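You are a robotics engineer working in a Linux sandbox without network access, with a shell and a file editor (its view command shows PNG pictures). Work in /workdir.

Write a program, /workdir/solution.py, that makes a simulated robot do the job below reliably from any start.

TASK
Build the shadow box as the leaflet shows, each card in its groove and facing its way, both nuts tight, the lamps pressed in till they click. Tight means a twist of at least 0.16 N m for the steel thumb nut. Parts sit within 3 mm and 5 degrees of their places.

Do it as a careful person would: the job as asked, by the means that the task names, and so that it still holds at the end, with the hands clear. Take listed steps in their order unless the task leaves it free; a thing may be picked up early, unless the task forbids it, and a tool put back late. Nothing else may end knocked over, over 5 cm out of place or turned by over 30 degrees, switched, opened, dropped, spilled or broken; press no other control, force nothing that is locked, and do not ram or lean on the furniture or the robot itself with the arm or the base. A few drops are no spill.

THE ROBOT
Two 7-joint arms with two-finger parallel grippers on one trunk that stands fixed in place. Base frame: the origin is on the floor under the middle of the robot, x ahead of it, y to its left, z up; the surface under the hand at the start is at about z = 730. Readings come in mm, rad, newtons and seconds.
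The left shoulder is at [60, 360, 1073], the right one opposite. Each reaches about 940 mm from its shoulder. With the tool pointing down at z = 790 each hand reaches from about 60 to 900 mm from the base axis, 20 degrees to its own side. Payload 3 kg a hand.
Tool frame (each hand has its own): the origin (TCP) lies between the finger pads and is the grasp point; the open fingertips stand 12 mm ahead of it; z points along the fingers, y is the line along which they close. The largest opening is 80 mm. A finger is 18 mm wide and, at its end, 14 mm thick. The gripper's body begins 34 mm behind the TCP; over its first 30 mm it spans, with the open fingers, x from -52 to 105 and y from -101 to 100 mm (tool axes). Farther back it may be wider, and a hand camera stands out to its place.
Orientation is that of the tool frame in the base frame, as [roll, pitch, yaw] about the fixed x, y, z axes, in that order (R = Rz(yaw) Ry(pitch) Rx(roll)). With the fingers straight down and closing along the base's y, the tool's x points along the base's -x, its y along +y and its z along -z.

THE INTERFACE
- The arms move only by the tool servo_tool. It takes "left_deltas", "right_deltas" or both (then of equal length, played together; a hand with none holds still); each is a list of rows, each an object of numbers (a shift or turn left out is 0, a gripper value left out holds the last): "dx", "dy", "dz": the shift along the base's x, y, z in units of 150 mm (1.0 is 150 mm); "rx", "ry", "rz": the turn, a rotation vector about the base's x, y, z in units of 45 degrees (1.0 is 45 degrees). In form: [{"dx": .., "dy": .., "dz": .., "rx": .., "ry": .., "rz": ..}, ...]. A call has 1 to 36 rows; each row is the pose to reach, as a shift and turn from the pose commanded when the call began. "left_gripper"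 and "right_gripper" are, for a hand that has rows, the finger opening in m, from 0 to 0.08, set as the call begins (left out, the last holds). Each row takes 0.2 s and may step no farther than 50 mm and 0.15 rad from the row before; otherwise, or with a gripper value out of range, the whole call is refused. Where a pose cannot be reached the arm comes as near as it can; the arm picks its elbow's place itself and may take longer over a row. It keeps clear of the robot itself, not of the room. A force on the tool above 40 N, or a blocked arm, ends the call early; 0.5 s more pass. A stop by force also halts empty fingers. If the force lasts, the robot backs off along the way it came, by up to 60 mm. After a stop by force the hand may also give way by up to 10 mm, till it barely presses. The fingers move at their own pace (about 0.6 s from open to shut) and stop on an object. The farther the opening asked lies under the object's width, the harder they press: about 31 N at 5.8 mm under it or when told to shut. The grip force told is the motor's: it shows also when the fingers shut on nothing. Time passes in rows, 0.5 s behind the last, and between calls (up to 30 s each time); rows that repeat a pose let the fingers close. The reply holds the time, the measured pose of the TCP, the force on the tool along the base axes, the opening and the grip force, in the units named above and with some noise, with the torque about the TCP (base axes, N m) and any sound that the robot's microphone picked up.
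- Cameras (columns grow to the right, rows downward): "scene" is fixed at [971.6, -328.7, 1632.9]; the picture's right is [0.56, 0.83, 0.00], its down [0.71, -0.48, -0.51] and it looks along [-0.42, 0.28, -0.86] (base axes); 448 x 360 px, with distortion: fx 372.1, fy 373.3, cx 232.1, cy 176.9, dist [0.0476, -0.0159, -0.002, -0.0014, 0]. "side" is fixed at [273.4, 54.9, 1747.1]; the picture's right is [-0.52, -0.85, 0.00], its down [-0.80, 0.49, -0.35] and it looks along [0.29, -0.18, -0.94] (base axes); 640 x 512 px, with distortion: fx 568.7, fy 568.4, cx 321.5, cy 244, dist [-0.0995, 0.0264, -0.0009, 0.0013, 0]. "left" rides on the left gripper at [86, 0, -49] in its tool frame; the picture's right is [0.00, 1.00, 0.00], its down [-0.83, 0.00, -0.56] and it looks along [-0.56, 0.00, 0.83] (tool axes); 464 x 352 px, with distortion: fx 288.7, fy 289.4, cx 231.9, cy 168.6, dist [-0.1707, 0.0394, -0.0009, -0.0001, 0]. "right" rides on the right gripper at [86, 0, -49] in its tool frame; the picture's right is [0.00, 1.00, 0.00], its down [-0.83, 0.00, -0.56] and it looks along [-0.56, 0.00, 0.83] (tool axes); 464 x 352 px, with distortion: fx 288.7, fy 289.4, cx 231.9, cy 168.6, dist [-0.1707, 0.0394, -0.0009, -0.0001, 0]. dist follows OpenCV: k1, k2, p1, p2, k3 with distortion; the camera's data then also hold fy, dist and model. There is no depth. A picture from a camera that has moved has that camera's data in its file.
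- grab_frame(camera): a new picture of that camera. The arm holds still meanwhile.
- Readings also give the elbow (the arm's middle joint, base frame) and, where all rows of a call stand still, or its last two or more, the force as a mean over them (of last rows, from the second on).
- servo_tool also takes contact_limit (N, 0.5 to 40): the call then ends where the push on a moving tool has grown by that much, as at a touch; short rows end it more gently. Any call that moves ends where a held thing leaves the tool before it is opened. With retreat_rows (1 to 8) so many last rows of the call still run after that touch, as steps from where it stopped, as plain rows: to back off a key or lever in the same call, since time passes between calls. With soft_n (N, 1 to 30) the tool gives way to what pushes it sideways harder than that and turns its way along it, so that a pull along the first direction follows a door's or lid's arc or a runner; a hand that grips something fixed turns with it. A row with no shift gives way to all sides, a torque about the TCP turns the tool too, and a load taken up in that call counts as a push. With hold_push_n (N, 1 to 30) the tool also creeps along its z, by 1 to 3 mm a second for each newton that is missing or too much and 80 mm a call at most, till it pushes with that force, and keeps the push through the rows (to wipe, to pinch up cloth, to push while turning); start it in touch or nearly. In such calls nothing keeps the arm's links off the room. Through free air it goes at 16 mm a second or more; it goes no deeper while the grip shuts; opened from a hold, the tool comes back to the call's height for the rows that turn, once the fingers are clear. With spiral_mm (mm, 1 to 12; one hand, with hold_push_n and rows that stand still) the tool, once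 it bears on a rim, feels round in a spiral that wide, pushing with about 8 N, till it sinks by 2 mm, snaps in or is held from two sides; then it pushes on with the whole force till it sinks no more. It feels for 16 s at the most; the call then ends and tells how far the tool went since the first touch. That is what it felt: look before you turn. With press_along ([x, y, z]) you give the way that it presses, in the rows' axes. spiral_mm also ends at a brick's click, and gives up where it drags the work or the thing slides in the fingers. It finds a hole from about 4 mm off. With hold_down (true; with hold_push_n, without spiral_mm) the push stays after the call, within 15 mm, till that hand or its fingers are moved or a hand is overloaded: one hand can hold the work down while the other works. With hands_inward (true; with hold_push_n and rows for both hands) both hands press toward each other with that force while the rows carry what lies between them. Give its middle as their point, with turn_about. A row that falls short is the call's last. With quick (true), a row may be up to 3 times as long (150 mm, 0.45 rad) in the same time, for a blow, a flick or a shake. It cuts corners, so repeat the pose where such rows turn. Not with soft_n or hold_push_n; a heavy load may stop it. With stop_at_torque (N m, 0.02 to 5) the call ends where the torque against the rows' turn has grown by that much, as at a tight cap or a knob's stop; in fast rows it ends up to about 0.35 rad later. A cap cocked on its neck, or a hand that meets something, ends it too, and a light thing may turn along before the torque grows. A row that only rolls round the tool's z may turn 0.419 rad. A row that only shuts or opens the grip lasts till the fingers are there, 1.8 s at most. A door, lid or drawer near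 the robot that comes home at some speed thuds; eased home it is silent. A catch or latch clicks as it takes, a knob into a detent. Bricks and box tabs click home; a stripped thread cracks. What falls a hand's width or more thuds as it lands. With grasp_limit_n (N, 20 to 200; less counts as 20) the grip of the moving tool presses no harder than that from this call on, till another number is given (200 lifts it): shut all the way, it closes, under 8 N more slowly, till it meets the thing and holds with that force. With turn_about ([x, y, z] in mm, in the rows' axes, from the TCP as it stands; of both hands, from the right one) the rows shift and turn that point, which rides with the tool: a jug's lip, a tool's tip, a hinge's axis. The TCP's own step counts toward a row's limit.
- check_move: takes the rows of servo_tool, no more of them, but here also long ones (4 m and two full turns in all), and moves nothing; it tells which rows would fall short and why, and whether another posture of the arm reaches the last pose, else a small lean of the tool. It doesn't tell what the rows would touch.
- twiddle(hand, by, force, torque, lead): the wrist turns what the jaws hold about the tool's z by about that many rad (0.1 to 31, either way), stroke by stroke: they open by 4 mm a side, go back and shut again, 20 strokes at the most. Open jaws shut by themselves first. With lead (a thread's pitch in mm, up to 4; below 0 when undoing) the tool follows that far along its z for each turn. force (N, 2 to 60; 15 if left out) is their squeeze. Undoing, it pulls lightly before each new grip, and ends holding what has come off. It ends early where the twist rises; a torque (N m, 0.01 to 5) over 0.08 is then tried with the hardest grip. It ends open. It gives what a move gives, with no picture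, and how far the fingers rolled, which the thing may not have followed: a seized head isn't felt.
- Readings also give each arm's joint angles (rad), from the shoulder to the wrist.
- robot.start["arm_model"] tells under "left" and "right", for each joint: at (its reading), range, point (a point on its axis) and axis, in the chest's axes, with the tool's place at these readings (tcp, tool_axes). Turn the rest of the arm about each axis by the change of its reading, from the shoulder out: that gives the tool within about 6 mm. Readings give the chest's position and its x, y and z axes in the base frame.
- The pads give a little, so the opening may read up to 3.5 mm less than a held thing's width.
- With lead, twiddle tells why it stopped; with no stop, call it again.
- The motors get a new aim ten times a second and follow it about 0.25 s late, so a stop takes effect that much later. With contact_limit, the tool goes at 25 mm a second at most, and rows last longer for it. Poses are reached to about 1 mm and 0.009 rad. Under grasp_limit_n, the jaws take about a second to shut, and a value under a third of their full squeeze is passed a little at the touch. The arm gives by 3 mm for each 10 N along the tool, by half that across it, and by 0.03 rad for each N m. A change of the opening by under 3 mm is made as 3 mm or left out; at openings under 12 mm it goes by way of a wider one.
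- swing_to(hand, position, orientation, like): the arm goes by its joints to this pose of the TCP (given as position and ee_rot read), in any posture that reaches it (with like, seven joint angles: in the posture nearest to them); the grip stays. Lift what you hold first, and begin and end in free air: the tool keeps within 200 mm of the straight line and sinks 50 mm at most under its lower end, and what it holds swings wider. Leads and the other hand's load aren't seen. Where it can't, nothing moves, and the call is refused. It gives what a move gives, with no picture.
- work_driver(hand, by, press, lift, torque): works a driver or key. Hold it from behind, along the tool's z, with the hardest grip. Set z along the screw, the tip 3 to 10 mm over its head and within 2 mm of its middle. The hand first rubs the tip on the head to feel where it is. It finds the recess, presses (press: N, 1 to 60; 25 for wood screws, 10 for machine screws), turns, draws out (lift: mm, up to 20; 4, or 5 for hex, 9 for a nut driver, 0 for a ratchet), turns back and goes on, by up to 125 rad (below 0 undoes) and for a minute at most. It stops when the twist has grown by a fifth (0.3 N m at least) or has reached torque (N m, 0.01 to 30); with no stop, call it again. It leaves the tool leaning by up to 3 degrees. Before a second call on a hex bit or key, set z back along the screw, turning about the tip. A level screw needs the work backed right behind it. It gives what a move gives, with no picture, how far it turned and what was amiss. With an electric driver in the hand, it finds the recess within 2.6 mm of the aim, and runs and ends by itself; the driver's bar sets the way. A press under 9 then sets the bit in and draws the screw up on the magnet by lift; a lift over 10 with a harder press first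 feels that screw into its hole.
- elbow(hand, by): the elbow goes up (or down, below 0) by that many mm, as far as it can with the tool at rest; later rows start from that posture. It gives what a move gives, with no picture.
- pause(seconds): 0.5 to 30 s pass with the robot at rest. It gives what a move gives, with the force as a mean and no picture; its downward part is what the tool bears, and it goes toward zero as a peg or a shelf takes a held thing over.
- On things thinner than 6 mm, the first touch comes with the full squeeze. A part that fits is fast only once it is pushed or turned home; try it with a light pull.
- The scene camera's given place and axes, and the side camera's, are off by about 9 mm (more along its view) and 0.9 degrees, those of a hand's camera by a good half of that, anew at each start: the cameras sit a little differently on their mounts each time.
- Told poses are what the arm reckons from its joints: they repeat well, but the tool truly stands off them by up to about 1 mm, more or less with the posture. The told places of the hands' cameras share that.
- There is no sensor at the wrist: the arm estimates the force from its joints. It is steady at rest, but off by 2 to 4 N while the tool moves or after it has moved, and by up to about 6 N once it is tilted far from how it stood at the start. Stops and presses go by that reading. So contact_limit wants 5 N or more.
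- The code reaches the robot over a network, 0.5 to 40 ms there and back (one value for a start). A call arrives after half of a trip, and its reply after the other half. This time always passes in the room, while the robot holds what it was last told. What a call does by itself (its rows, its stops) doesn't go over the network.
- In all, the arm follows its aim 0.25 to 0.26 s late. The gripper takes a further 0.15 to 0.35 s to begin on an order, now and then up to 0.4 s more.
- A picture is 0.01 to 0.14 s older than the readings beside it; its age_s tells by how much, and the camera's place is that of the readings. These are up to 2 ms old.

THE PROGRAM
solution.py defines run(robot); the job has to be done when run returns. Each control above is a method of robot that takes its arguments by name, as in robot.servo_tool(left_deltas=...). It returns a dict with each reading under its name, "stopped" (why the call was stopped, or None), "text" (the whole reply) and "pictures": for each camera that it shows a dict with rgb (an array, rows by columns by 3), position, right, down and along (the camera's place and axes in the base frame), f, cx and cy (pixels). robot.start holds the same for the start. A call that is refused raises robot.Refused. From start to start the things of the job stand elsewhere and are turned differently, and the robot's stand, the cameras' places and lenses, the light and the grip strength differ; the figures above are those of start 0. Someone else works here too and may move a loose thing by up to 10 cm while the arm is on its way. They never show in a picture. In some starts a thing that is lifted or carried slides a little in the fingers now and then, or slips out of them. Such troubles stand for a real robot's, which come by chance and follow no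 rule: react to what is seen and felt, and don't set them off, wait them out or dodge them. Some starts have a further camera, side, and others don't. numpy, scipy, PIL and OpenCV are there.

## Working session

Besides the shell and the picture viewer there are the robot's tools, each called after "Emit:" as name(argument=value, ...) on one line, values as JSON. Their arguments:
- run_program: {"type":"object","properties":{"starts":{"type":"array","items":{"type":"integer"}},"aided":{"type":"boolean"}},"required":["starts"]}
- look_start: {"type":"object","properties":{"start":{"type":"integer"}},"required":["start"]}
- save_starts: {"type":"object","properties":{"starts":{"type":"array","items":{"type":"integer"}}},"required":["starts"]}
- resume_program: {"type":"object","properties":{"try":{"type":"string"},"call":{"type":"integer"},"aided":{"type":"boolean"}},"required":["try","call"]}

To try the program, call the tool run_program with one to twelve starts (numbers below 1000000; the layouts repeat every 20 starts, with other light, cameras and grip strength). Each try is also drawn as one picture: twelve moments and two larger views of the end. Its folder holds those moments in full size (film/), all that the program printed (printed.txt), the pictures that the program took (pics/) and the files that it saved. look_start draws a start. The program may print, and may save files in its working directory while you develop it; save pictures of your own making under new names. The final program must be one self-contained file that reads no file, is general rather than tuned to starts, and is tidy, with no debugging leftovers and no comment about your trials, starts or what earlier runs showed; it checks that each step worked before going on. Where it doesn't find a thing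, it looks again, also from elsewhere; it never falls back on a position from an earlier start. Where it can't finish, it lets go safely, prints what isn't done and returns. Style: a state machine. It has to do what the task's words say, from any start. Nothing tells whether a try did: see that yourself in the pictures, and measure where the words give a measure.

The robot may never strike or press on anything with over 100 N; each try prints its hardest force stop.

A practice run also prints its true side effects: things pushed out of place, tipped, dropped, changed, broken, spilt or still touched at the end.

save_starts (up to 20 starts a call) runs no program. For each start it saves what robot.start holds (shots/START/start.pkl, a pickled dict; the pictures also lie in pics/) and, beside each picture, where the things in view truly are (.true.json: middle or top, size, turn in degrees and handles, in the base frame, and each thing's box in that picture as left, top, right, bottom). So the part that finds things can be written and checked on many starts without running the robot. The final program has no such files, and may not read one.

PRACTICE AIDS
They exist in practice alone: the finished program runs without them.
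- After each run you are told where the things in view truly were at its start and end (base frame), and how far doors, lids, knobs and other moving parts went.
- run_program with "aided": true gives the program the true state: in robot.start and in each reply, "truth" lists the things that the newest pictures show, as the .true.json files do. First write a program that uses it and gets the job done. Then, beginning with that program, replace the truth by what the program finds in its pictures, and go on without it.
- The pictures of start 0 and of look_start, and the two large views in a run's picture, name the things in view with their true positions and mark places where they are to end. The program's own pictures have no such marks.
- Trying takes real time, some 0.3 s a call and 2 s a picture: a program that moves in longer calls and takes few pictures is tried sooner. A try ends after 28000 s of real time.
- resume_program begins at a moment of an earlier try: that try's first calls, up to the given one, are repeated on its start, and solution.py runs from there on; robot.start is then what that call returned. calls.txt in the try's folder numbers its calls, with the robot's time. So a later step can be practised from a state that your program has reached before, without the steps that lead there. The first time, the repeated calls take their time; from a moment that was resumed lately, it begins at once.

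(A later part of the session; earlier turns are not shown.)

```bash
cd /workdir; sed -n 280,540p src/g_job.py; cat dev/ex_skew.py
```

```text
    def rake(self):
        """Borrows the nearest card, pushes a part along the gap with it and puts it back."""
        arm = self.right
        self.look_closely(self.part)
        stroke = plan_stroke(arm, self.part, self.solids(self.part))
        if stroke is None:
            raise Trouble(f'there is no room to push the {self.part.kind} out')
        self.pick_card(arm, min((self.cards[name] for name in GROOVES if name in self.to_do), key=lambda card: card.x))
        self.go(arm, raised(stroke[0], 25))
        if arm.touch(stroke[0], 7, 5):
            raise Trouble('the card came down on something')
        for pose in stroke[1:]:
            if arm.touch(pose, 9, 5):
                break
        arm.move(shifted(arm.goal, vec(0, 4, 0)))
        self.set_down(self.held.at(raised(self.held.pose, 6)))
        return self.survey

    # ------------------------------------------------------------ cards

    def look_at_card(self, arm, x, y, z):
        """A view of an upright card's top bar from a little before it; a second look is from elsewhere."""
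        before = (70, 45, 95)[self.count('card') % 3]
        return self.look(arm, (x - before, y, z + 7), 170, -90 if arm is self.left else 90, 26)

    def is_in_rack(self, arm, card):
        """Looks whether a card stands in its slot, and where along it."""
        for view in self.look_at_card(arm, card.x, card.y, BAR_IN_RACK):
            y = card_middle(view, card.x, card.y)
            if card.shows([view], card.x, y, BAR_IN_RACK):
                card.y = y
                return True
        return False

    def pick_card(self, arm, card):
        if card.handled and not self.is_in_rack(arm, card):
            raise Trouble('the card is not in its slot')
        card.handled = True
        self.take(card_grasp(arm, card))

    def take_card(self):
        card = self.cards[self.to_do[0]]

        def fitness(arm):
            pose = card_grasp(arm, card).pose
            return min(arm.ease(pose, at_height(pose, CARD_LEVEL)), 0.3) + 0.1 * (arm is self.at_work)

        self.pick_card(max(self.arms, key=fitness), card)
        return self.insert_card

    def insert_card(self):
        arm = self.held.arm
        at_rim = self.case.pose_outward(vec(GROOVES[self.to_do[0]], 0, RIM + CARD_GRIP, *self.held.pose[3:]))
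        self.go(arm, raised(at_rim, 11))
        self.lower(raised(at_rim, -15), 1.3 * attitude(at_rim)[:, 0], 4, 2.5)
        if arm.touch(at_height(arm.goal, RIM + LOW_GRIP), 7, 5):
            raise Trouble('the card sticks in its groove')
        self.check_hold()
        self.lift_clear(14)
        return self.check_card

    def check_card(self):
        """Looks whether the card stands in its groove, or else whether it is back in its slot."""
        arm, name = self.at_work or self.right, self.to_do[0]
        bar = self.case.outward([GROOVES[name], 0, BAR_IN_GROOVE])
        if self.cards[name].shows(self.look_at_card(arm, *bar), *bar):
            self.done()
            return self.measure_case if self.to_do[0] == 'lid' else self.choose
        if not self.is_in_rack(arm, self.cards[name]):
            raise Trouble(f'the {name} shows neither in its groove nor in its slot')
        return self.measure_case

    # ------------------------------------------------------------ lid

    def aim_at_lid(self):
        if self.lid is None:
            raise Trouble('the lid is not in sight')
        views = self.look(self.right, self.lid.origin, 230, 45, 34)
        lid, agreeing = fit_lid(views[0], self.lid, 5) if views else (None, 0)
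        if agreeing < 3:
            raise Trouble('the lid is not where it was')
        self.lid = lid
        choices = [(lid_grasp(self.right, lid, 90), 0), (lid_grasp(self.right, lid, -90), 1)]
        grasp = best_grasp(choices, self.solids(lid))
        if grasp is None:
            raise Trouble('there is no room to take the lid')
        return grasp

    def take_lid(self):
        self.take(self.aim_at_lid())
        return self.place_lid

    def place_lid(self):
        arm = self.right
        seated = lid_grasp(arm, self.case.moved(0, 0, LID_TOP, 0), self.held.pose[3] - self.lid.yaw).pose
        self.go(arm, raised(seated, 29))
        arm.touch(raised(seated, -4))
        if arm.pose[2] > seated[2] + 8:
            arm.press(10, spiral_mm=4)
            arm.touch(at_height(arm.goal, seated[2] - 4))
        self.check_hold()
        if arm.pose[2] > seated[2] + 8:
            raise Trouble('the lid does not go over the studs')
        self.lift_clear()
        return self.check_lid

    def check_lid(self):
        """Feels for the handle: the lid may lie flat on the case, too high on the studs or not there at all."""
        top = self.feel_top((-5, 0), HANDLE_TOP)
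        self.lift_clear()
        if top is None:
            return self.measure_case
        if top > HANDLE_TOP + 3:
            self.lid = self.case.moved(0, 0, top - HANDLE_TOP + LID_TOP, 0)
            return self.take_lid
        self.lid = None
        self.done()
        return self.read_sockets

    def read_sockets(self):
        """Takes the case's place from the open lamp holes in its lid."""
        holes = np.array([(*at, 5) for name, at in SOCKETS.items() if name in self.to_do])
        lid = self.case.moved(0, 0, LID_TOP, 0)
        views = self.look(self.right, lid.outward([50, 0, 0]), 170, 45 + 45 * (self.count('sockets') % 4), 34)
        lid, agreeing = fit_lid(views[0], lid, 5, holes) if views else (None, 0)
        if agreeing < len(holes):
            raise Trouble('the lamp holes are not in sight')
        self.case = Frame(*lid.origin[:2], 0, lid.yaw)
        return self.choose

    # ------------------------------------------------------------ nuts and lamps

    def pick_part(self, part, grasp):
        self.part = part
        self.parts.remove(part)
        try:
            self.take(grasp)
        except Trouble:
            self.failed_grasps.append(grasp.pose)
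            raise
        self.failed_grasps.clear()

    def take_part(self):
        """Takes a part of the kind that is next, or else one that is in its way."""
        if self.count('take') > 12:
            return self.finish
        kind = self.to_do[0].split()[1]
        wanted = [part for part in self.parts if part.kind == kind]
        in_the_way = [part for part in self.parts if part.kind != kind
                      and any(np.linalg.norm(part.at - other.at) < 130 for other in wanted)]
        for part in wanted + in_the_way:
            if plan_grasp(self.arms, part, self.solids(part))[0]:
                self.look_closely(part)
                grasp, working = plan_grasp(self.arms, part, self.solids(part), self.failed_grasps)
                if grasp:
                    self.pick_part(part, grasp)
                    if not working or part.kind != kind or grasp.arm is self.left:
                        return self.move_part
                    return self.start_nut if kind == 'nut' else self.insert_lamp
        self.failed_grasps.clear()
        raise Trouble(f'no {kind} can be taken')

    def move_part(self):
        release, part = plan_set_down(self.held, self.part, self.right, self.solids())
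        if release is None:
            raise Trouble(f'there is no free place for the {self.part.kind}')
        self.set_down(release)
        self.parts.insert(0, part)
        return self.take_part

    def start_nut(self):
        """Sets the nut on the stud's tip, feeling for it where need be, and leaves the fingers round it."""
        arm, on_tip = self.right, self.over_case(STUDS[self.to_do[0]], STUD_TOP + LOW_GRIP)
        self.go(arm, raised(on_tip, 10))
        arm.touch(raised(on_tip, -9), 6, 2)
        sank = arm.pose[2] > on_tip[2] - 4 and 'sank' in (arm.press(8, spiral_mm=4) or '')
        self.check_hold()
        if arm.pose[2] > on_tip[2] + (2 if sank else -4):
            raise Trouble('the nut does not go onto the stud')
        arm.set_grip(self.held.opening)
        self.held = None
        arm.move(raised(on_tip, -5), step=3)
        return self.tighten_nut

    def check_stud(self):
        """Feels whether there is a nut on the stud."""
        arm, stud = self.right, STUDS[self.to_do[0]]
        top = self.feel_top(stud, NUT_TOP) or NUT_TOP
        arm.move(self.over_case(stud, top + 16))
        arm.set_grip(37)
        width = 0 if arm.touch(self.over_case(stud, top + 3)) else arm.set_grip(0)
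        arm.set_grip(37)
        if width > 20:
            return self.tighten_nut
        self.lift_clear()
        return self.survey

    def tighten_nut(self):
        arm, stud = self.right, STUDS[self.to_do[0]]
        for _ in range(5):
            if arm.goal[2] < NUT_TOP + 3:
                arm.move(at_height(arm.goal, NUT_TOP + 4))
            stopped = arm.twiddle(by=31, force=15, torque=NUT_TORQUE, lead=1)
            if stopped:
                break
        if 'torque asked for' not in (stopped or ''):
            raise Trouble(f'the nut does not get tight: {stopped}')
        self.lift_clear()
        top = self.feel_top(stud, NUT_TOP)
        if top is None or top > NUT_TOP + 2.5:
            raise Trouble('the nut does not lie on the lid')
        self.done()
        return self.read_sockets

    def insert_lamp(self):
        arm, socket = self.right, self.case.outward([*SOCKETS[self.to_do[0]], LID_TOP])
        entry = plan_lamp_entry(self.held, self.part, socket, self.solids())
        if entry is None:
            raise Trouble('there is no room to put the lamp in')
        self.go(arm, raised(entry.pose, 22))
        self.check_hold()
        arm.sounds = ''
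        arm.touch(entry.pose, 7, 2)
        if arm.pose[2] > entry.pose[2] + 6:
            arm.press(8, spiral_mm=5, press_along=[0, 0, -1])
        if arm.pose[2] > entry.pose[2] + 6:
            raise Trouble('the lamp does not go into its hole')
        self.lift_clear()
        return self.press_lamp

    def press_lamp(self):
        """Presses the lamp in with shut fingers. Where no click is heard, its height over the lid has to tell."""
        arm, socket = self.right, SOCKETS[self.to_do[0]]
        if self.feel_top(socket, LAMP_TOP) is None:
            self.lift_clear()
            return self.survey
        arm.press(LAMP_PUSH, rows=15)
        if 'snap' not in arm.sounds:
            arm.touch(raised(arm.goal, -3), 6, 0.5)
        self.lift_clear()
        if 'snap' not in arm.sounds:
            lamp, lid = self.feel_top(socket, LAMP_TOP), self.feel_top((40, 0), LID_TOP)
            if lamp is None or lid is None or lamp - lid > LAMP_TOP - LID_TOP + 0.5:
                raise Trouble('the lamp does not click home')
        self.done()
        return self.read_sockets if self.to_do else self.finish


def run(robot):
    job = Job(robot)
    job.run(job.find_case)

def go(robot):
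    robot.states=[]; robot.log=open('states.txt','w'); LOG.append(robot.log); j=Job(robot)
    Job.clear_gap=lambda self: None
    s=j.find_case
    while s: s=s()
    rng=np.random.default_rng(int(abs(robot.start['left_position'][0])*10))
    out=open('skew.txt','w'); first=True
    for n in range(24):
        line=''
        try:
            lamps=sorted([p for p in j.parts if p.kind=='lamp' and plan_grasp([j.right],p,j.solids(p))[0]],key=lambda p:-distance_to(p.at,j.solids(p)))
            p=lamps[0]; j.look_closely(p); S=j.solids(p)
            if first: g,_=plan_grasp([j.right],p,S)
            else:
                C=[g for g,c in other_grasps(j.right,p)]; w=(22,9.5,40)[n%3]
                C=[g for g in C if g.width==w and (abs(wrap(g.pose[3]-p.yaw,90))>(10 if w==40 else 35) or (w==9.5 and g.pose[4]>=45 and g.opening>28 and abs(wrap(g.pose[3]-p.yaw))<20))]
                rng.shuffle(C); g=next((g for g in C if g.fits(S,6)),None)
                if g is None: continue
            first=False
            along=(g.pose[:3]-p.at)@heading(p.yaw)
            line=f"w{g.width} skew{wrap(g.pose[3]-p.yaw):.0f} p{g.pose[4]:.0f} a{along:.0f} o{g.opening:.0f}"
            j.pick_part(p,g); line+=f' held {j.right.width}'
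            j.move_part(); q=j.parts[0]; a,y=q.at.copy(),q.yaw
            j.look_closely(q); line+=f' off {np.linalg.norm(q.at-a):.0f} {wrap(q.yaw-y):.0f}'
        except Trouble as t:
            line+=f' T {t}'; j.recover(j.take_part); j.survey()
        print(line,file=out,flush=True)
```

```bash
cd /workdir; ./mk.sh; python3 dev/lint.py; awk 'length>120{print FILENAME": "FNR": "length}' solution.py; python3 -m py_compile solution.py && echo ok; wc solution.py; tail -5 solution.py; rm -rf tmp/src_v4; cp -r src tmp/src_v4; cp solution.py tmp/solution_v4.py; cat src/c_view.py src/d1_case.py
```

```text
1562 solution.py
attrs not defined set()
ok
 1562  8652 71491 solution.py


def run(robot):
    job = Job(robot)
    job.run(job.find_case)


# ---------------------------------------------------------------- pictures

def box_corners(x, y, z):
    return np.array(list(itertools.product(x, y, z)), float)


def warmth(rgb):
    """High on wood, low on the grey board, whatever the brightness."""
    return (rgb[..., 0] - rgb[..., 2]) / (rgb.sum(-1) + 15)


class View:
    """A hand camera's picture, with the camera's place in a frame."""

    def __init__(self, picture, opening, frame=Frame(), mount_error=np.zeros(6)):
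        self.rgb = picture['rgb'].astype(np.float32)
        self.light = np.log(self.rgb.mean(-1) + 4)
        self.cream = self.light + 4 * warmth(self.rgb)
        self.focal, self.middle = vec(picture['f'], picture['fy']), vec(picture['cx'], picture['cy'])
        self.distortion = np.array(picture['dist'], float)
        u, _, v = np.linalg.svd(np.array([picture['right'], picture['down'], picture['along']], float).T)
        self.told_axes, self.told_position = u @ v, np.array(picture['position'], float)
        self.free = self._beside_fingers(opening, mount_error)
        self.place(frame, mount_error)

    def place(self, frame, mount_error):
        self.position = frame.inward(self.told_position + self.told_axes @ mount_error[:3])
        self.axes = frame.axes.T @ self.told_axes @ spin(mount_error[3:] / 1000)
        return self

    def _beside_fingers(self, opening, mount_error):
        """Marks the pixels that the fingers do not hide."""
        axes = np.c_[vec(0, 1, 0), np.cross(CAMERA_AXIS, vec(0, 1, 0)), CAMERA_AXIS]
        self.position, self.axes = CAMERA_AT + axes @ mount_error[:3], axes @ spin(mount_error[3:] / 1000)
        free, slack = np.ones(self.rgb.shape[:2], np.uint8), 3 if mount_error.any() else 8
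        for side in (1, -1):
            inner, across = opening / 2 - slack, (-10 - slack, 10 + slack)
            corners = np.r_[box_corners(across, (side * inner, side * (inner + 14 + 2 * slack)), (-9, 12 + slack)),
                            box_corners(across, (side * (inner + 10), side * (inner + 26 + 2 * slack)), (-22, -34))]
            self._blank(free, corners)
        return free.astype(np.float32)

    def _blank(self, mask, points):
        seen = (points - self.position) @ self.axes
        points = points[np.linalg.norm(seen[:, :2], axis=1) < 2.5 * seen[:, 2]]
        if len(points):
            cv2.fillConvexPoly(mask, cv2.convexHull(np.round(self.project(points)).astype(np.int32)), 0)

    def beside(self, solids):
        """Marks the pixels that neither the fingers nor these solids hide."""
        free = self.free.astype(np.uint8)
        for frame, half, radius in solids:
            x, y = half + radius
            cuts = np.linspace(-x, x, int(x / 30) + 2), np.linspace(-y, y, int(y / 30) + 2)
            for xs, ys in itertools.product(*(zip(cut, cut[1:]) for cut in cuts)):
                self._blank(free, frame.outward(box_corners(xs, ys, (-frame.origin[2], 0))))
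        return free.astype(np.float32)

    def project(self, points):
        seen = (np.asarray(points, float) - self.position) @ self.axes
        depth = np.maximum(seen[..., 2], 1.0)
        x, y = seen[..., 0] / depth, seen[..., 1] / depth
        k1, k2, p1, p2, _ = self.distortion
        r = np.minimum(x * x + y * y, 2.0)
        radial = 1 + k1 * r + k2 * r * r
        return np.stack([x * radial + 2 * p1 * x * y + p2 * (r + 2 * x * x),
                         y * radial + 2 * p2 * x * y + p1 * (r + 2 * y * y)], -1) * self.focal + self.middle

    @staticmethod
    def pick(image, pixels):
        grid = np.clip(pixels, -9, 9999).reshape(-1, pixels.shape[-2], 2).astype(np.float32)
        return cv2.remap(image, grid, None, cv2.INTER_LINEAR).reshape(pixels.shape[:-1] + image.shape[2:])

    def colours(self, pixels):
        """The colours at these pixels, and which of them lie in the free part of the picture."""
        return self.pick(self.rgb, pixels), self.pick(self.free, pixels) > 0.999

    def sample(self, points):
        return self.colours(self.project(points))


def plane(xs, ys, z):
    """A level grid of points; rows run along x and columns along y."""
    return np.stack(np.broadcast_arrays(np.asarray(xs, float)[:, None], np.asarray(ys, float)[None], float(z)), -1)


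# ---------------------------------------------------------------- finding the case

RIM, LID_TOP, STUD_TOP, NUT_TOP, HANDLE_TOP, LAMP_TOP = 111.0, 117.0, 129.0, 130.0, 135.0, 137.0

# What shows round the case at two heights: a weight (wood is above zero, the grey board below) and spans of x and y.
WOOD_PATCHES = {0: [(1.0, -70, 70, -80, 80), (-1.0, -186, -90, -310, 130), (-0.3, -90, -25, -315, -95),
                    (0.5, -215, -197, -310, 130), (0.3, -186, 100, -345, -325)],
                108: [(1.0, -70, 70, -80, 80), (-0.5, 78, 100, -80, 80), (-0.3, -70, 70, 88, 104),
                      (-0.3, -70, 70, -104, -88)]}


def wood_map(view):
    """A picture that is 1 on wood and -1 on grey or white."""
    warm = warmth(cv2.GaussianBlur(view.rgb, (0, 0), 1.0))
    levels = np.clip(warm[view.free > 0] * 500 + 64, 0, 255).astype(np.uint8)
    middle = (cv2.threshold(levels, 0, 1, cv2.THRESH_OTSU)[0] - 64) / 500
    return np.clip((warm - middle) / 0.04, -1, 1).astype(np.float32) * view.free


def mean_wood(views, points):
    pixels = [view.project(points) for view in views]
    seen = sum(View.pick(view.free, p) for view, p in zip(views, pixels))
    return sum(View.pick(wood_map(view), p) for view, p in zip(views, pixels)) / np.maximum(seen, 1)


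def find_board(views, table_z=730.0):
    """The rough board frame from views in the base frame, and how well it fits (up to 1)."""
    board_z, cell = table_z + 9, 4.0
    xs, ys = np.arange(100, 1000, cell), np.arange(-640, 640, cell)
    maps = {z: mean_wood(views, plane(xs, ys, board_z + z)) for z in WOOD_PATCHES}
    reach = np.arange(-380, 381, cell)
    best = (-1.0, None)
    for yaw in range(-44, 45, 2):
        x, y, _ = np.moveaxis(Frame(yaw=yaw).inward(plane(reach, reach, 0)), -1, 0)
        score = 0
        for z, patches in WOOD_PATCHES.items():
            masks = [(weight, (x > x0) & (x < x1) & (y > y0) & (y < y1)) for weight, x0, x1, y0, y1 in patches]
            score = score + cv2.filter2D(maps[z], -1, sum(weight * mask / mask.sum() for weight, mask in masks),
                                         borderType=cv2.BORDER_CONSTANT)
        score /= sum(abs(patch[0]) for patches in WOOD_PATCHES.values() for patch in patches)
        i, j = np.unravel_index(score.argmax(), score.shape)
        if score[i, j] > best[0]:
            best = (score[i, j], Frame(xs[i], ys[j], board_z, yaw))
    return best[1], best[0]


def block_edges(half_x, half_y, bottom, top, piece=24.0):
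    """Short pieces of a block's edges: their two ends, and the normals of the two faces that meet there."""
    middle, half = vec(0, 0, (top + bottom) / 2), vec(half_x, half_y, (top - bottom) / 2)
    pieces = []
    for along in range(3):
        first, second = np.delete(np.eye(3), along, 0)
        cuts = np.linspace(3 - half[along], half[along] - 3, int(2 * half[along] / piece) + 1)
        for a, b, (t0, t1) in itertools.product((first, -first), (second, -second), zip(cuts, cuts[1:])):
            base = middle + (a + b) * half
            pieces.append([base + t0 * np.eye(3)[along], base + t1 * np.eye(3)[along], a, b])
    return np.array(pieces)


def case_edges():
    edges = block_edges(73, 84, 0, RIM)
    x, y, z = edges[:, :2].mean(1).T
    open_front, behind_cleat = (x < -72) & (z > RIM - 1), (z < 1) & (np.minimum(abs(x), abs(y)) < 45)
    return edges[~open_front & ~behind_cleat]


def measure_edges(view, edges, span, by_wood):
    """Looks up to span pixels across each visible edge piece for the real edge.

    Returns the pieces' middles, their normals in the picture and where along these the edge lies.
    """
    middles = edges[:, :2].mean(1)
    toward = view.position - middles
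    facing = np.einsum('nkj,nj->nk', edges[:, 2:], toward) / np.linalg.norm(toward, axis=1)[:, None]
    outline = (facing.max(1) > 0) & (facing.min(1) < 0)
    keep = (outline if by_wood else facing.max(1) > 0) & (np.abs(facing).min(1) > 0.06)
    edges, middles = edges[keep], middles[keep]
    along = view.project(edges[:, :1] + np.linspace(0, 1, 9)[:, None] * (edges[:, 1:2] - edges[:, :1]))
    normals = (along[:, -1] - along[:, 0])[:, ::-1] * vec(1, -1)
    length = np.linalg.norm(normals, axis=1)
    outward = view.project(middles + edges[:, 2:].sum(1)) - along[:, 4]
    normals *= (np.sign((normals * outward).sum(1)) / np.maximum(length, 1e-6))[:, None]
    offsets = np.arange(-span - 2, span + 2.1, 0.5)
    rgb, free = view.colours(along[:, :, None] + offsets[:, None] * normals[:, None, None])
    profile = rgb.mean(1)
    if by_wood:
        strength = -ndimage.gaussian_filter1d(warmth(profile), 2, 1, order=1) / 0.004
    else:
        slope = ndimage.gaussian_filter1d(profile, 1.5, 1, order=1)
        strength = np.linalg.norm(slope, axis=-1) / (0.02 * profile.mean((1, 2))[:, None] + 0.3)
    rows, peak = np.arange(len(edges)), strength[:, 4:-4].argmax(1) + 4
    before, top, after = (strength[rows, peak + k] for k in (-1, 0, 1))
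    good = (top > 1) & (top >= np.maximum(before, after)) & free.all((1, 2)) & (length > 6)
    offset = offsets[peak] + 0.25 * (before - after) / np.minimum(before - 2 * top + after, -1e-6)
    return middles[good], normals[good], ((normals * along[:, 4]).sum(1) + offset)[good]


def fit_edges(views, edges, frame, mount_error, spread, spans):
    """Moves a frame, and the camera on its mount, till the edges lie on those in the pictures.

    spread: how far x, y, z, yaw and the six mount errors may be off. Returns the frame, the mount
    error and the share of the measured edge pieces that agree.
    """
    def settle(values):
        change = values * spread
        found, error = frame.moved(*change[:4]), mount_error + change[4:]
        for view in views:
            view.place(found, error)
        return found, error

    def misses(values):
        settle(values)
        return np.concatenate([(view.project(points) * normals).sum(1) - seen
                               for view, (points, normals, seen) in zip(views, marks)])

    values = np.zeros(10)
    for span in spans:
        settle(values)
        marks = [measure_edges(view, edges, span, by_wood=span > 4) for view in views]
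        values = least_squares(lambda v: np.r_[misses(v), 0.3 * v], values, loss='cauchy', f_scale=span / 5).x
    agreeing = np.abs(misses(values)) < 1
    return *settle(values), agreeing.sum() / max(len(agreeing), 8 * len(views))


def calibrate(views, frame, mount_error):
    """The exact board frame and the camera's error on its mount, from views all round the case."""
    spread = vec(10, 10, 5, 3, 5, 5, 5, 8, 8, 8)
    return fit_edges(views, case_edges(), frame, mount_error, spread, (20, 12, 6, 3, 2, 2))
```

```bash
cd /workdir; cat src/d2_parts.py src/d3_cards.py
```

```text
# ---------------------------------------------------------------- finding the loose parts

class Part:
    """A nut, or a lamp on its side: 'at' is the middle of the nut or of the lamp's head, 'yaw' the stem's way."""

    def __init__(self, kind, at, yaw=0.0, score=0.0):
        self.kind, self.at, self.yaw, self.score = kind, vec(*at[:2], 0), yaw, score

    def solids(self):
        if self.kind == 'nut':
            return [solid(*self.at[:2], 0, 0, 13, radius=12.5)]
        stem = self.at + 17.5 * heading(self.yaw)
        return [solid(*self.at[:2], 10, 11, 22, self.yaw), solid(*stem[:2], 7.5, 0, 16, self.yaw, 5)]


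def part_solids(parts):
    return [block for part in parts for block in part.solids()]


def circle(count):
    angles = np.linspace(0, 2 * np.pi, count, endpoint=False)
    return np.c_[np.cos(angles), np.sin(angles), 0 * angles]


def shifts(reach, step):
    ticks = np.arange(-reach, reach + step / 2, step)
    return plane(ticks, ticks, 0).reshape(-1, 3)


def contrast(view, image, points, normals, moves, width, cap):
    """For each move of an outline and each of its points, by how much the image is higher outside than inside."""
    outside, inside = (view.project(points + side * width * normals + moves[:, None]) for side in (1, -1))
    free = View.pick(view.free, outside) * View.pick(view.free, inside)
    return np.tanh((View.pick(image, outside) - View.pick(image, inside)) / cap) * free


def fit_hole(view, middle, radius, reach):
    """The middle of a dark, level hole near a point, and how clear it is (up to 1)."""
    ring = circle(24)
    for span, step, width in ((reach, 0.75, 1.8), (0.8, 0.1, 1.2)):
        moves = shifts(span, step)
        score = contrast(view, view.light, middle + radius * ring, ring, moves, width, 0.8)
        best = score.mean(1).argmax()
        middle = middle + moves[best]
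    return middle, np.sort(score[best])[:12].mean()


def fit_nut(view, at):
    middle, score = fit_hole(view, vec(*at[:2], 13), 3.25, 2.25)
    return Part('nut', middle, 0.0, score)


def lamp_outlines(view, at, yaw):
    """Points and outward normals on the outlines of a lamp's head and stem, at the height of its axis."""
    ring, hulls, outlines = circle(20)[:, [2, 0, 1]], [], []
    for sections in (((-10, 10), (-8.5, 11), (10, 11)), ((10, 4.75), (25.5, 4.75), (28.7, 3.3), (30, 0))):
        body = Frame(*at[:2], 11, yaw).outward(np.vstack([radius * ring + vec(x, 0, 0) for x, radius in sections]))
        rays = body - view.position
        flat = view.position + rays * (11 - view.position[2]) / rays[:, 2:]
        hulls.append(cv2.convexHull(flat[:, :2].astype(np.float32))[:, 0])
    for hull, other in zip(hulls, hulls[::-1]):
        loop = np.r_[hull, hull[:1]].astype(float)
        run = np.r_[0, np.linalg.norm(np.diff(loop, axis=0), axis=1).cumsum()]
        points = np.stack([np.interp(np.linspace(0, run[-1], 32, endpoint=False), run, c) for c in loop.T], 1)
        tangents = np.roll(points, -1, 0) - np.roll(points, 1, 0)
        normals = np.c_[tangents[:, 1], -tangents[:, 0], np.zeros(32)] / np.linalg.norm(tangents, axis=1)[:, None]
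        own = np.array([cv2.pointPolygonTest(other, tuple(p), True) < -1 for p in points])
        own |= ~own.any()
        outlines.append((np.c_[points, np.full(32, 11.0)][own], normals[own]))
    return outlines


def fit_lamp(view, at):
    """The lamp whose dark head lies near a point."""
    best = Part('lamp', at, 0.0, -1.0)
    for turn, turn_step, reach, step, width in ((180, 10, 6, 2, 3.0), (10, 2.5, 2, 0.5, 1.5), (2, 1, 0.5, 0.25, 1.2)):
        moves, rough, best = shifts(reach, step), best, Part('lamp', at, 0.0, -1.0)
        for yaw in rough.yaw + np.arange(-turn, turn + 0.1, turn_step):
            head, stem = lamp_outlines(view, rough.at, yaw)
            score = (contrast(view, view.light, *head, moves, width, 0.5).mean(1)
                     - contrast(view, view.cream, *stem, moves, width, 0.7).mean(1)) / 2
            if score.max() > best.score:
                best = Part('lamp', rough.at + moves[score.argmax()], wrap(yaw), score.max())
    return best


def beyond(image, way):
    """A map of what lies a step away from each cell."""
    return np.roll(image, tuple(-np.round(way[:2]).astype(int)), (0, 1))


def disc(radius):
    return cv2.getStructuringElement(cv2.MORPH_ELLIPSE, (2 * radius + 1, 2 * radius + 1))


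def hole_map(light):
    """High where a dark spot has a lighter ring all round it."""
    return np.min([beyond(light, 7.5 * way) for way in circle(8)], 0) - light


def lamp_map(light, cream):
    """High where a dark head has a cream stem on some side."""
    head, scores = cv2.dilate(light, disc(4)), []
    light, cream = (cv2.GaussianBlur(image, (0, 0), 1.5) for image in (light, cream))
    for along in circle(24):
        across = vec(-along[1], along[0], 0)
        board = np.mean([beyond(light, 18 * way) for way in (across, -across, -along)], 0)
        stem = beyond(cream, 21 * along) - np.maximum(*(beyond(cream, 21 * along + k * across) for k in (11, -11)))
        scores.append(np.sqrt(np.clip(board - head, 0, 2) * np.clip(stem, 0, 2)))
    return np.max(scores, 0)


def find_parts(views, solids):
    """The nuts and lamps that lie on the board in these views, the clearest first."""
    grid = plane(np.arange(-216, 198), np.arange(-346, 347), 12)
    on_board = np.pad(np.ones(np.subtract(grid.shape[:2], 60)), 30)
    holes, lamps, weights = [], [], []
    for view in views:
        pixels = view.project(grid)
        light = cv2.GaussianBlur(View.pick(view.light, pixels), (0, 0), 1.1)
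        free = (View.pick(view.beside(solids), pixels) > 0.999).astype(np.uint8)
        distance = np.linalg.norm(grid - view.position, axis=-1)
        steep = (view.position[2] - 12) / distance
        holes.append(hole_map(light))
        lamps.append(lamp_map(light, View.pick(view.cream, pixels)))
        weights.append(on_board * cv2.erode(free, disc(8)) * (steep > 0.55) * (200 * steep / distance) ** 4)
    weights, guesses, parts = np.array(weights), [], []
    for fit, images, least in ((fit_lamp, lamps, 0.15), (fit_nut, holes, 0.08)):
        answer = ((weights * images).sum(0) / np.maximum(weights.sum(0), 0.02)).astype(np.float32)
        for _ in range(8):
            i, j = np.unravel_index(answer.argmax(), answer.shape)
            if answer[i, j] < least:
                break
            cv2.circle(answer, (int(j), int(i)), 15, 0, -1)
            guesses.append(fit(views[weights[:, i, j].argmax()], grid[i, j]))
    for part in sorted(guesses, key=lambda guess: -guess.score):
        if part.score > 0.47 and distance_to(part.at, solids + part_solids(parts)) > 3:
            parts.append(part)
    return parts


# The lamp holes and the stud holes: x, y and radius.
LID_HOLES = np.array([(55.5, 35, 5), (55.5, -35, 5), (0, 76.5, 3.7), (0, -76.5, 3.7)])


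def lid_solids(lid):
    return [solid(*lid.origin[:2], 74, 85, 6, lid.yaw), solid(*lid.outward([-5, 0, 0])[:2], 9, 31, 24, lid.yaw)]


def fit_lid(view, lid, reach, holes=LID_HOLES):
    """Moves a lid's frame (on its top face) onto its holes; returns it with the number of holes that agree."""
    found = [fit_hole(view, lid.outward([x, y, 0]), radius, reach) for x, y, radius in holes]
    clear = np.array([score > 0.2 for _, score in found])
    if not clear.any():
        return lid, 0
    model, seen = holes[clear, :2] @ [1, 1j], np.array([at for at, _ in found])[clear, :2] @ [1, 1j]
    turn = ((seen - seen.mean()) * np.conj(model - model.mean())).sum() + np.exp(1j * np.radians(lid.yaw))
    turn /= abs(turn)
    middle = seen.mean() - turn * model.mean()
    agreeing = (np.abs(middle + turn * model - seen) < 1.5).sum()
    return Frame(middle.real, middle.imag, lid.origin[2], np.degrees(np.angle(turn))), agreeing


def find_lid(views, solids):
    """The frame of the lid where it lies on the board, or None."""
    xs, ys, reach = np.arange(-260, 260, 3.0), np.arange(-420, 200, 3.0), np.arange(-135, 136, 3.0)
    pixels = [view.project(plane(xs, ys, 6)) for view in views]
    free = [View.pick(view.beside(solids), p) for view, p in zip(views, pixels)]
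    wood = sum(View.pick(wood_map(view), p) * f for view, p, f in zip(views, pixels, free)) / np.maximum(sum(free), 1)
    guesses = []
    for yaw in range(0, 180, 3):
        edge = (np.abs(Frame(yaw=yaw).inward(plane(reach, reach, 0))[..., :2]) - vec(73, 84)).max(-1)
        inside, rim = edge < 0, (edge > 0) & (edge < 12)
        score = cv2.filter2D(wood, -1, inside / inside.sum() - 0.5 * rim / rim.sum(), borderType=cv2.BORDER_CONSTANT)
        score[(np.abs(xs) > 130)[:, None] | (ys < -290)] = 0
        i, j = np.unravel_index(score.argmax(), score.shape)
        guesses.append((score[i, j], xs[i], ys[j], yaw))
    _, x, y, yaw = max(guesses)
    views = sorted(views, key=lambda view: np.linalg.norm(view.position - vec(x, y, 0)))
    for view, turn in itertools.product(views, (0, 180, 90, 270)):
        lid, agreeing = fit_lid(view, Frame(x, y, 6, yaw + turn), 9)
        if agreeing >= 3:
            return lid
    return None


# ---------------------------------------------------------------- telling the cards apart

# In the order of the leaflet, back groove first. A tint holds the logarithms of brightness, red over
# green and blue over green, less their means over the eight cards.
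CARD_TINTS = {'blue card': (-0.52, -0.35, 0.64), 'gold card': (0.23, 0.34, -0.77), 'grey card': (0.19, 0.08, 0.11),
              'teal card': (-0.26, -1.05, 0.11), 'green card': (-0.35, -0.67, -0.31), 'red card': (-0.70, 1.46, 0.13),
              'white card': (0.70, 0.11, 0.01), 'pane': (0.70, 0.07, 0.08)}
GROOVES = dict(zip(CARD_TINTS, np.arange(35.0, -64, -14)))
SLOTS, RACK_Y = np.arange(-143.0, 110, 36), 215.0

# The height of a card's plain top bar when it stands in the rack and in its groove.
BAR_IN_RACK, BAR_IN_GROOVE = 93.0, 103.0


class Card:
    """A card's place in the rack and the tint it shows there."""

    def __init__(self, x, tint):
        self.x, self.y, self.tint, self.handled = x, RACK_Y, tint, False

    def shows(self, views, x, y, z):
        """Whether the card's top bar is seen at a place. The deeper a colour, the more it changes with the light."""
        return any(tint_gap(band_tints(views, x, y, z), self.tint) < 0.4 + 0.3 * np.hypot(*self.tint[1:]))


def band_tints(views, x, y, z):
    """The tints seen along a level band of an upright card; one row for each view that sees it well."""
    points = plane([x], y + np.arange(-52, 53, 4), z)[0] + vec(0, 0, 1) * np.array([-2, 0, 2])[:, None, None]
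    rows = []
    for view in views:
        toward = view.position - points[1].mean(0)
        rgb, free = view.sample(points + vec(np.sign(toward[0]), 0, 0))
        if free.mean() > 0.5 and 0.15 < abs(toward[0]) / toward[2] < 2:
            red, green, blue = np.log(np.median(rgb[free], 0) + 2)
            rows.append([(red + green + blue) / 3, red - green, blue - green])
    return np.array(rows).reshape(-1, 3)


def tint_gap(first, second):
    return np.linalg.norm((first - second) * vec(0.25, 1, 1), axis=-1)


def match_cards(views):
    """The cards in the rack by their names; None where they cannot be told apart."""
    rows = [band_tints(views, x, RACK_Y, BAR_IN_RACK) for x in SLOTS]
    if not all(map(len, rows)):
        return None
    tints = np.array([row.mean(0) for row in rows])
    gaps = tint_gap(np.array(list(CARD_TINTS.values()))[:, None], tints - tints.mean(0))
    cards, slots = linear_sum_assignment(gaps ** 2)
    if gaps[cards, slots].max() > 0.6:
        return None
    return {name: Card(SLOTS[k], tints[k]) for name, k in zip(CARD_TINTS, slots)}


def card_middle(view, x, y):
    """Where a card stands along its slot, from the two ends of its plain top bar."""
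    ys = y + np.arange(-110, 110.1, 0.5)
    face = x + np.sign(view.position[0] - x)
    rgb, free = view.sample(np.concatenate([plane([face], ys, BAR_IN_RACK + up) for up in (-2, 0, 2, 4)]))
    slope = ndimage.gaussian_filter1d(np.log(rgb + 4), 2, 1, order=1).mean(0)
    edge = np.sqrt(np.linalg.norm(slope, axis=-1)) * ndimage.minimum_filter1d(free.all(0), 13)
    inside = ndimage.maximum_filter1d(edge, 250)
    return ys[136 + (edge[:-272] + edge[272:] - inside[136:-136]).argmax()]
```

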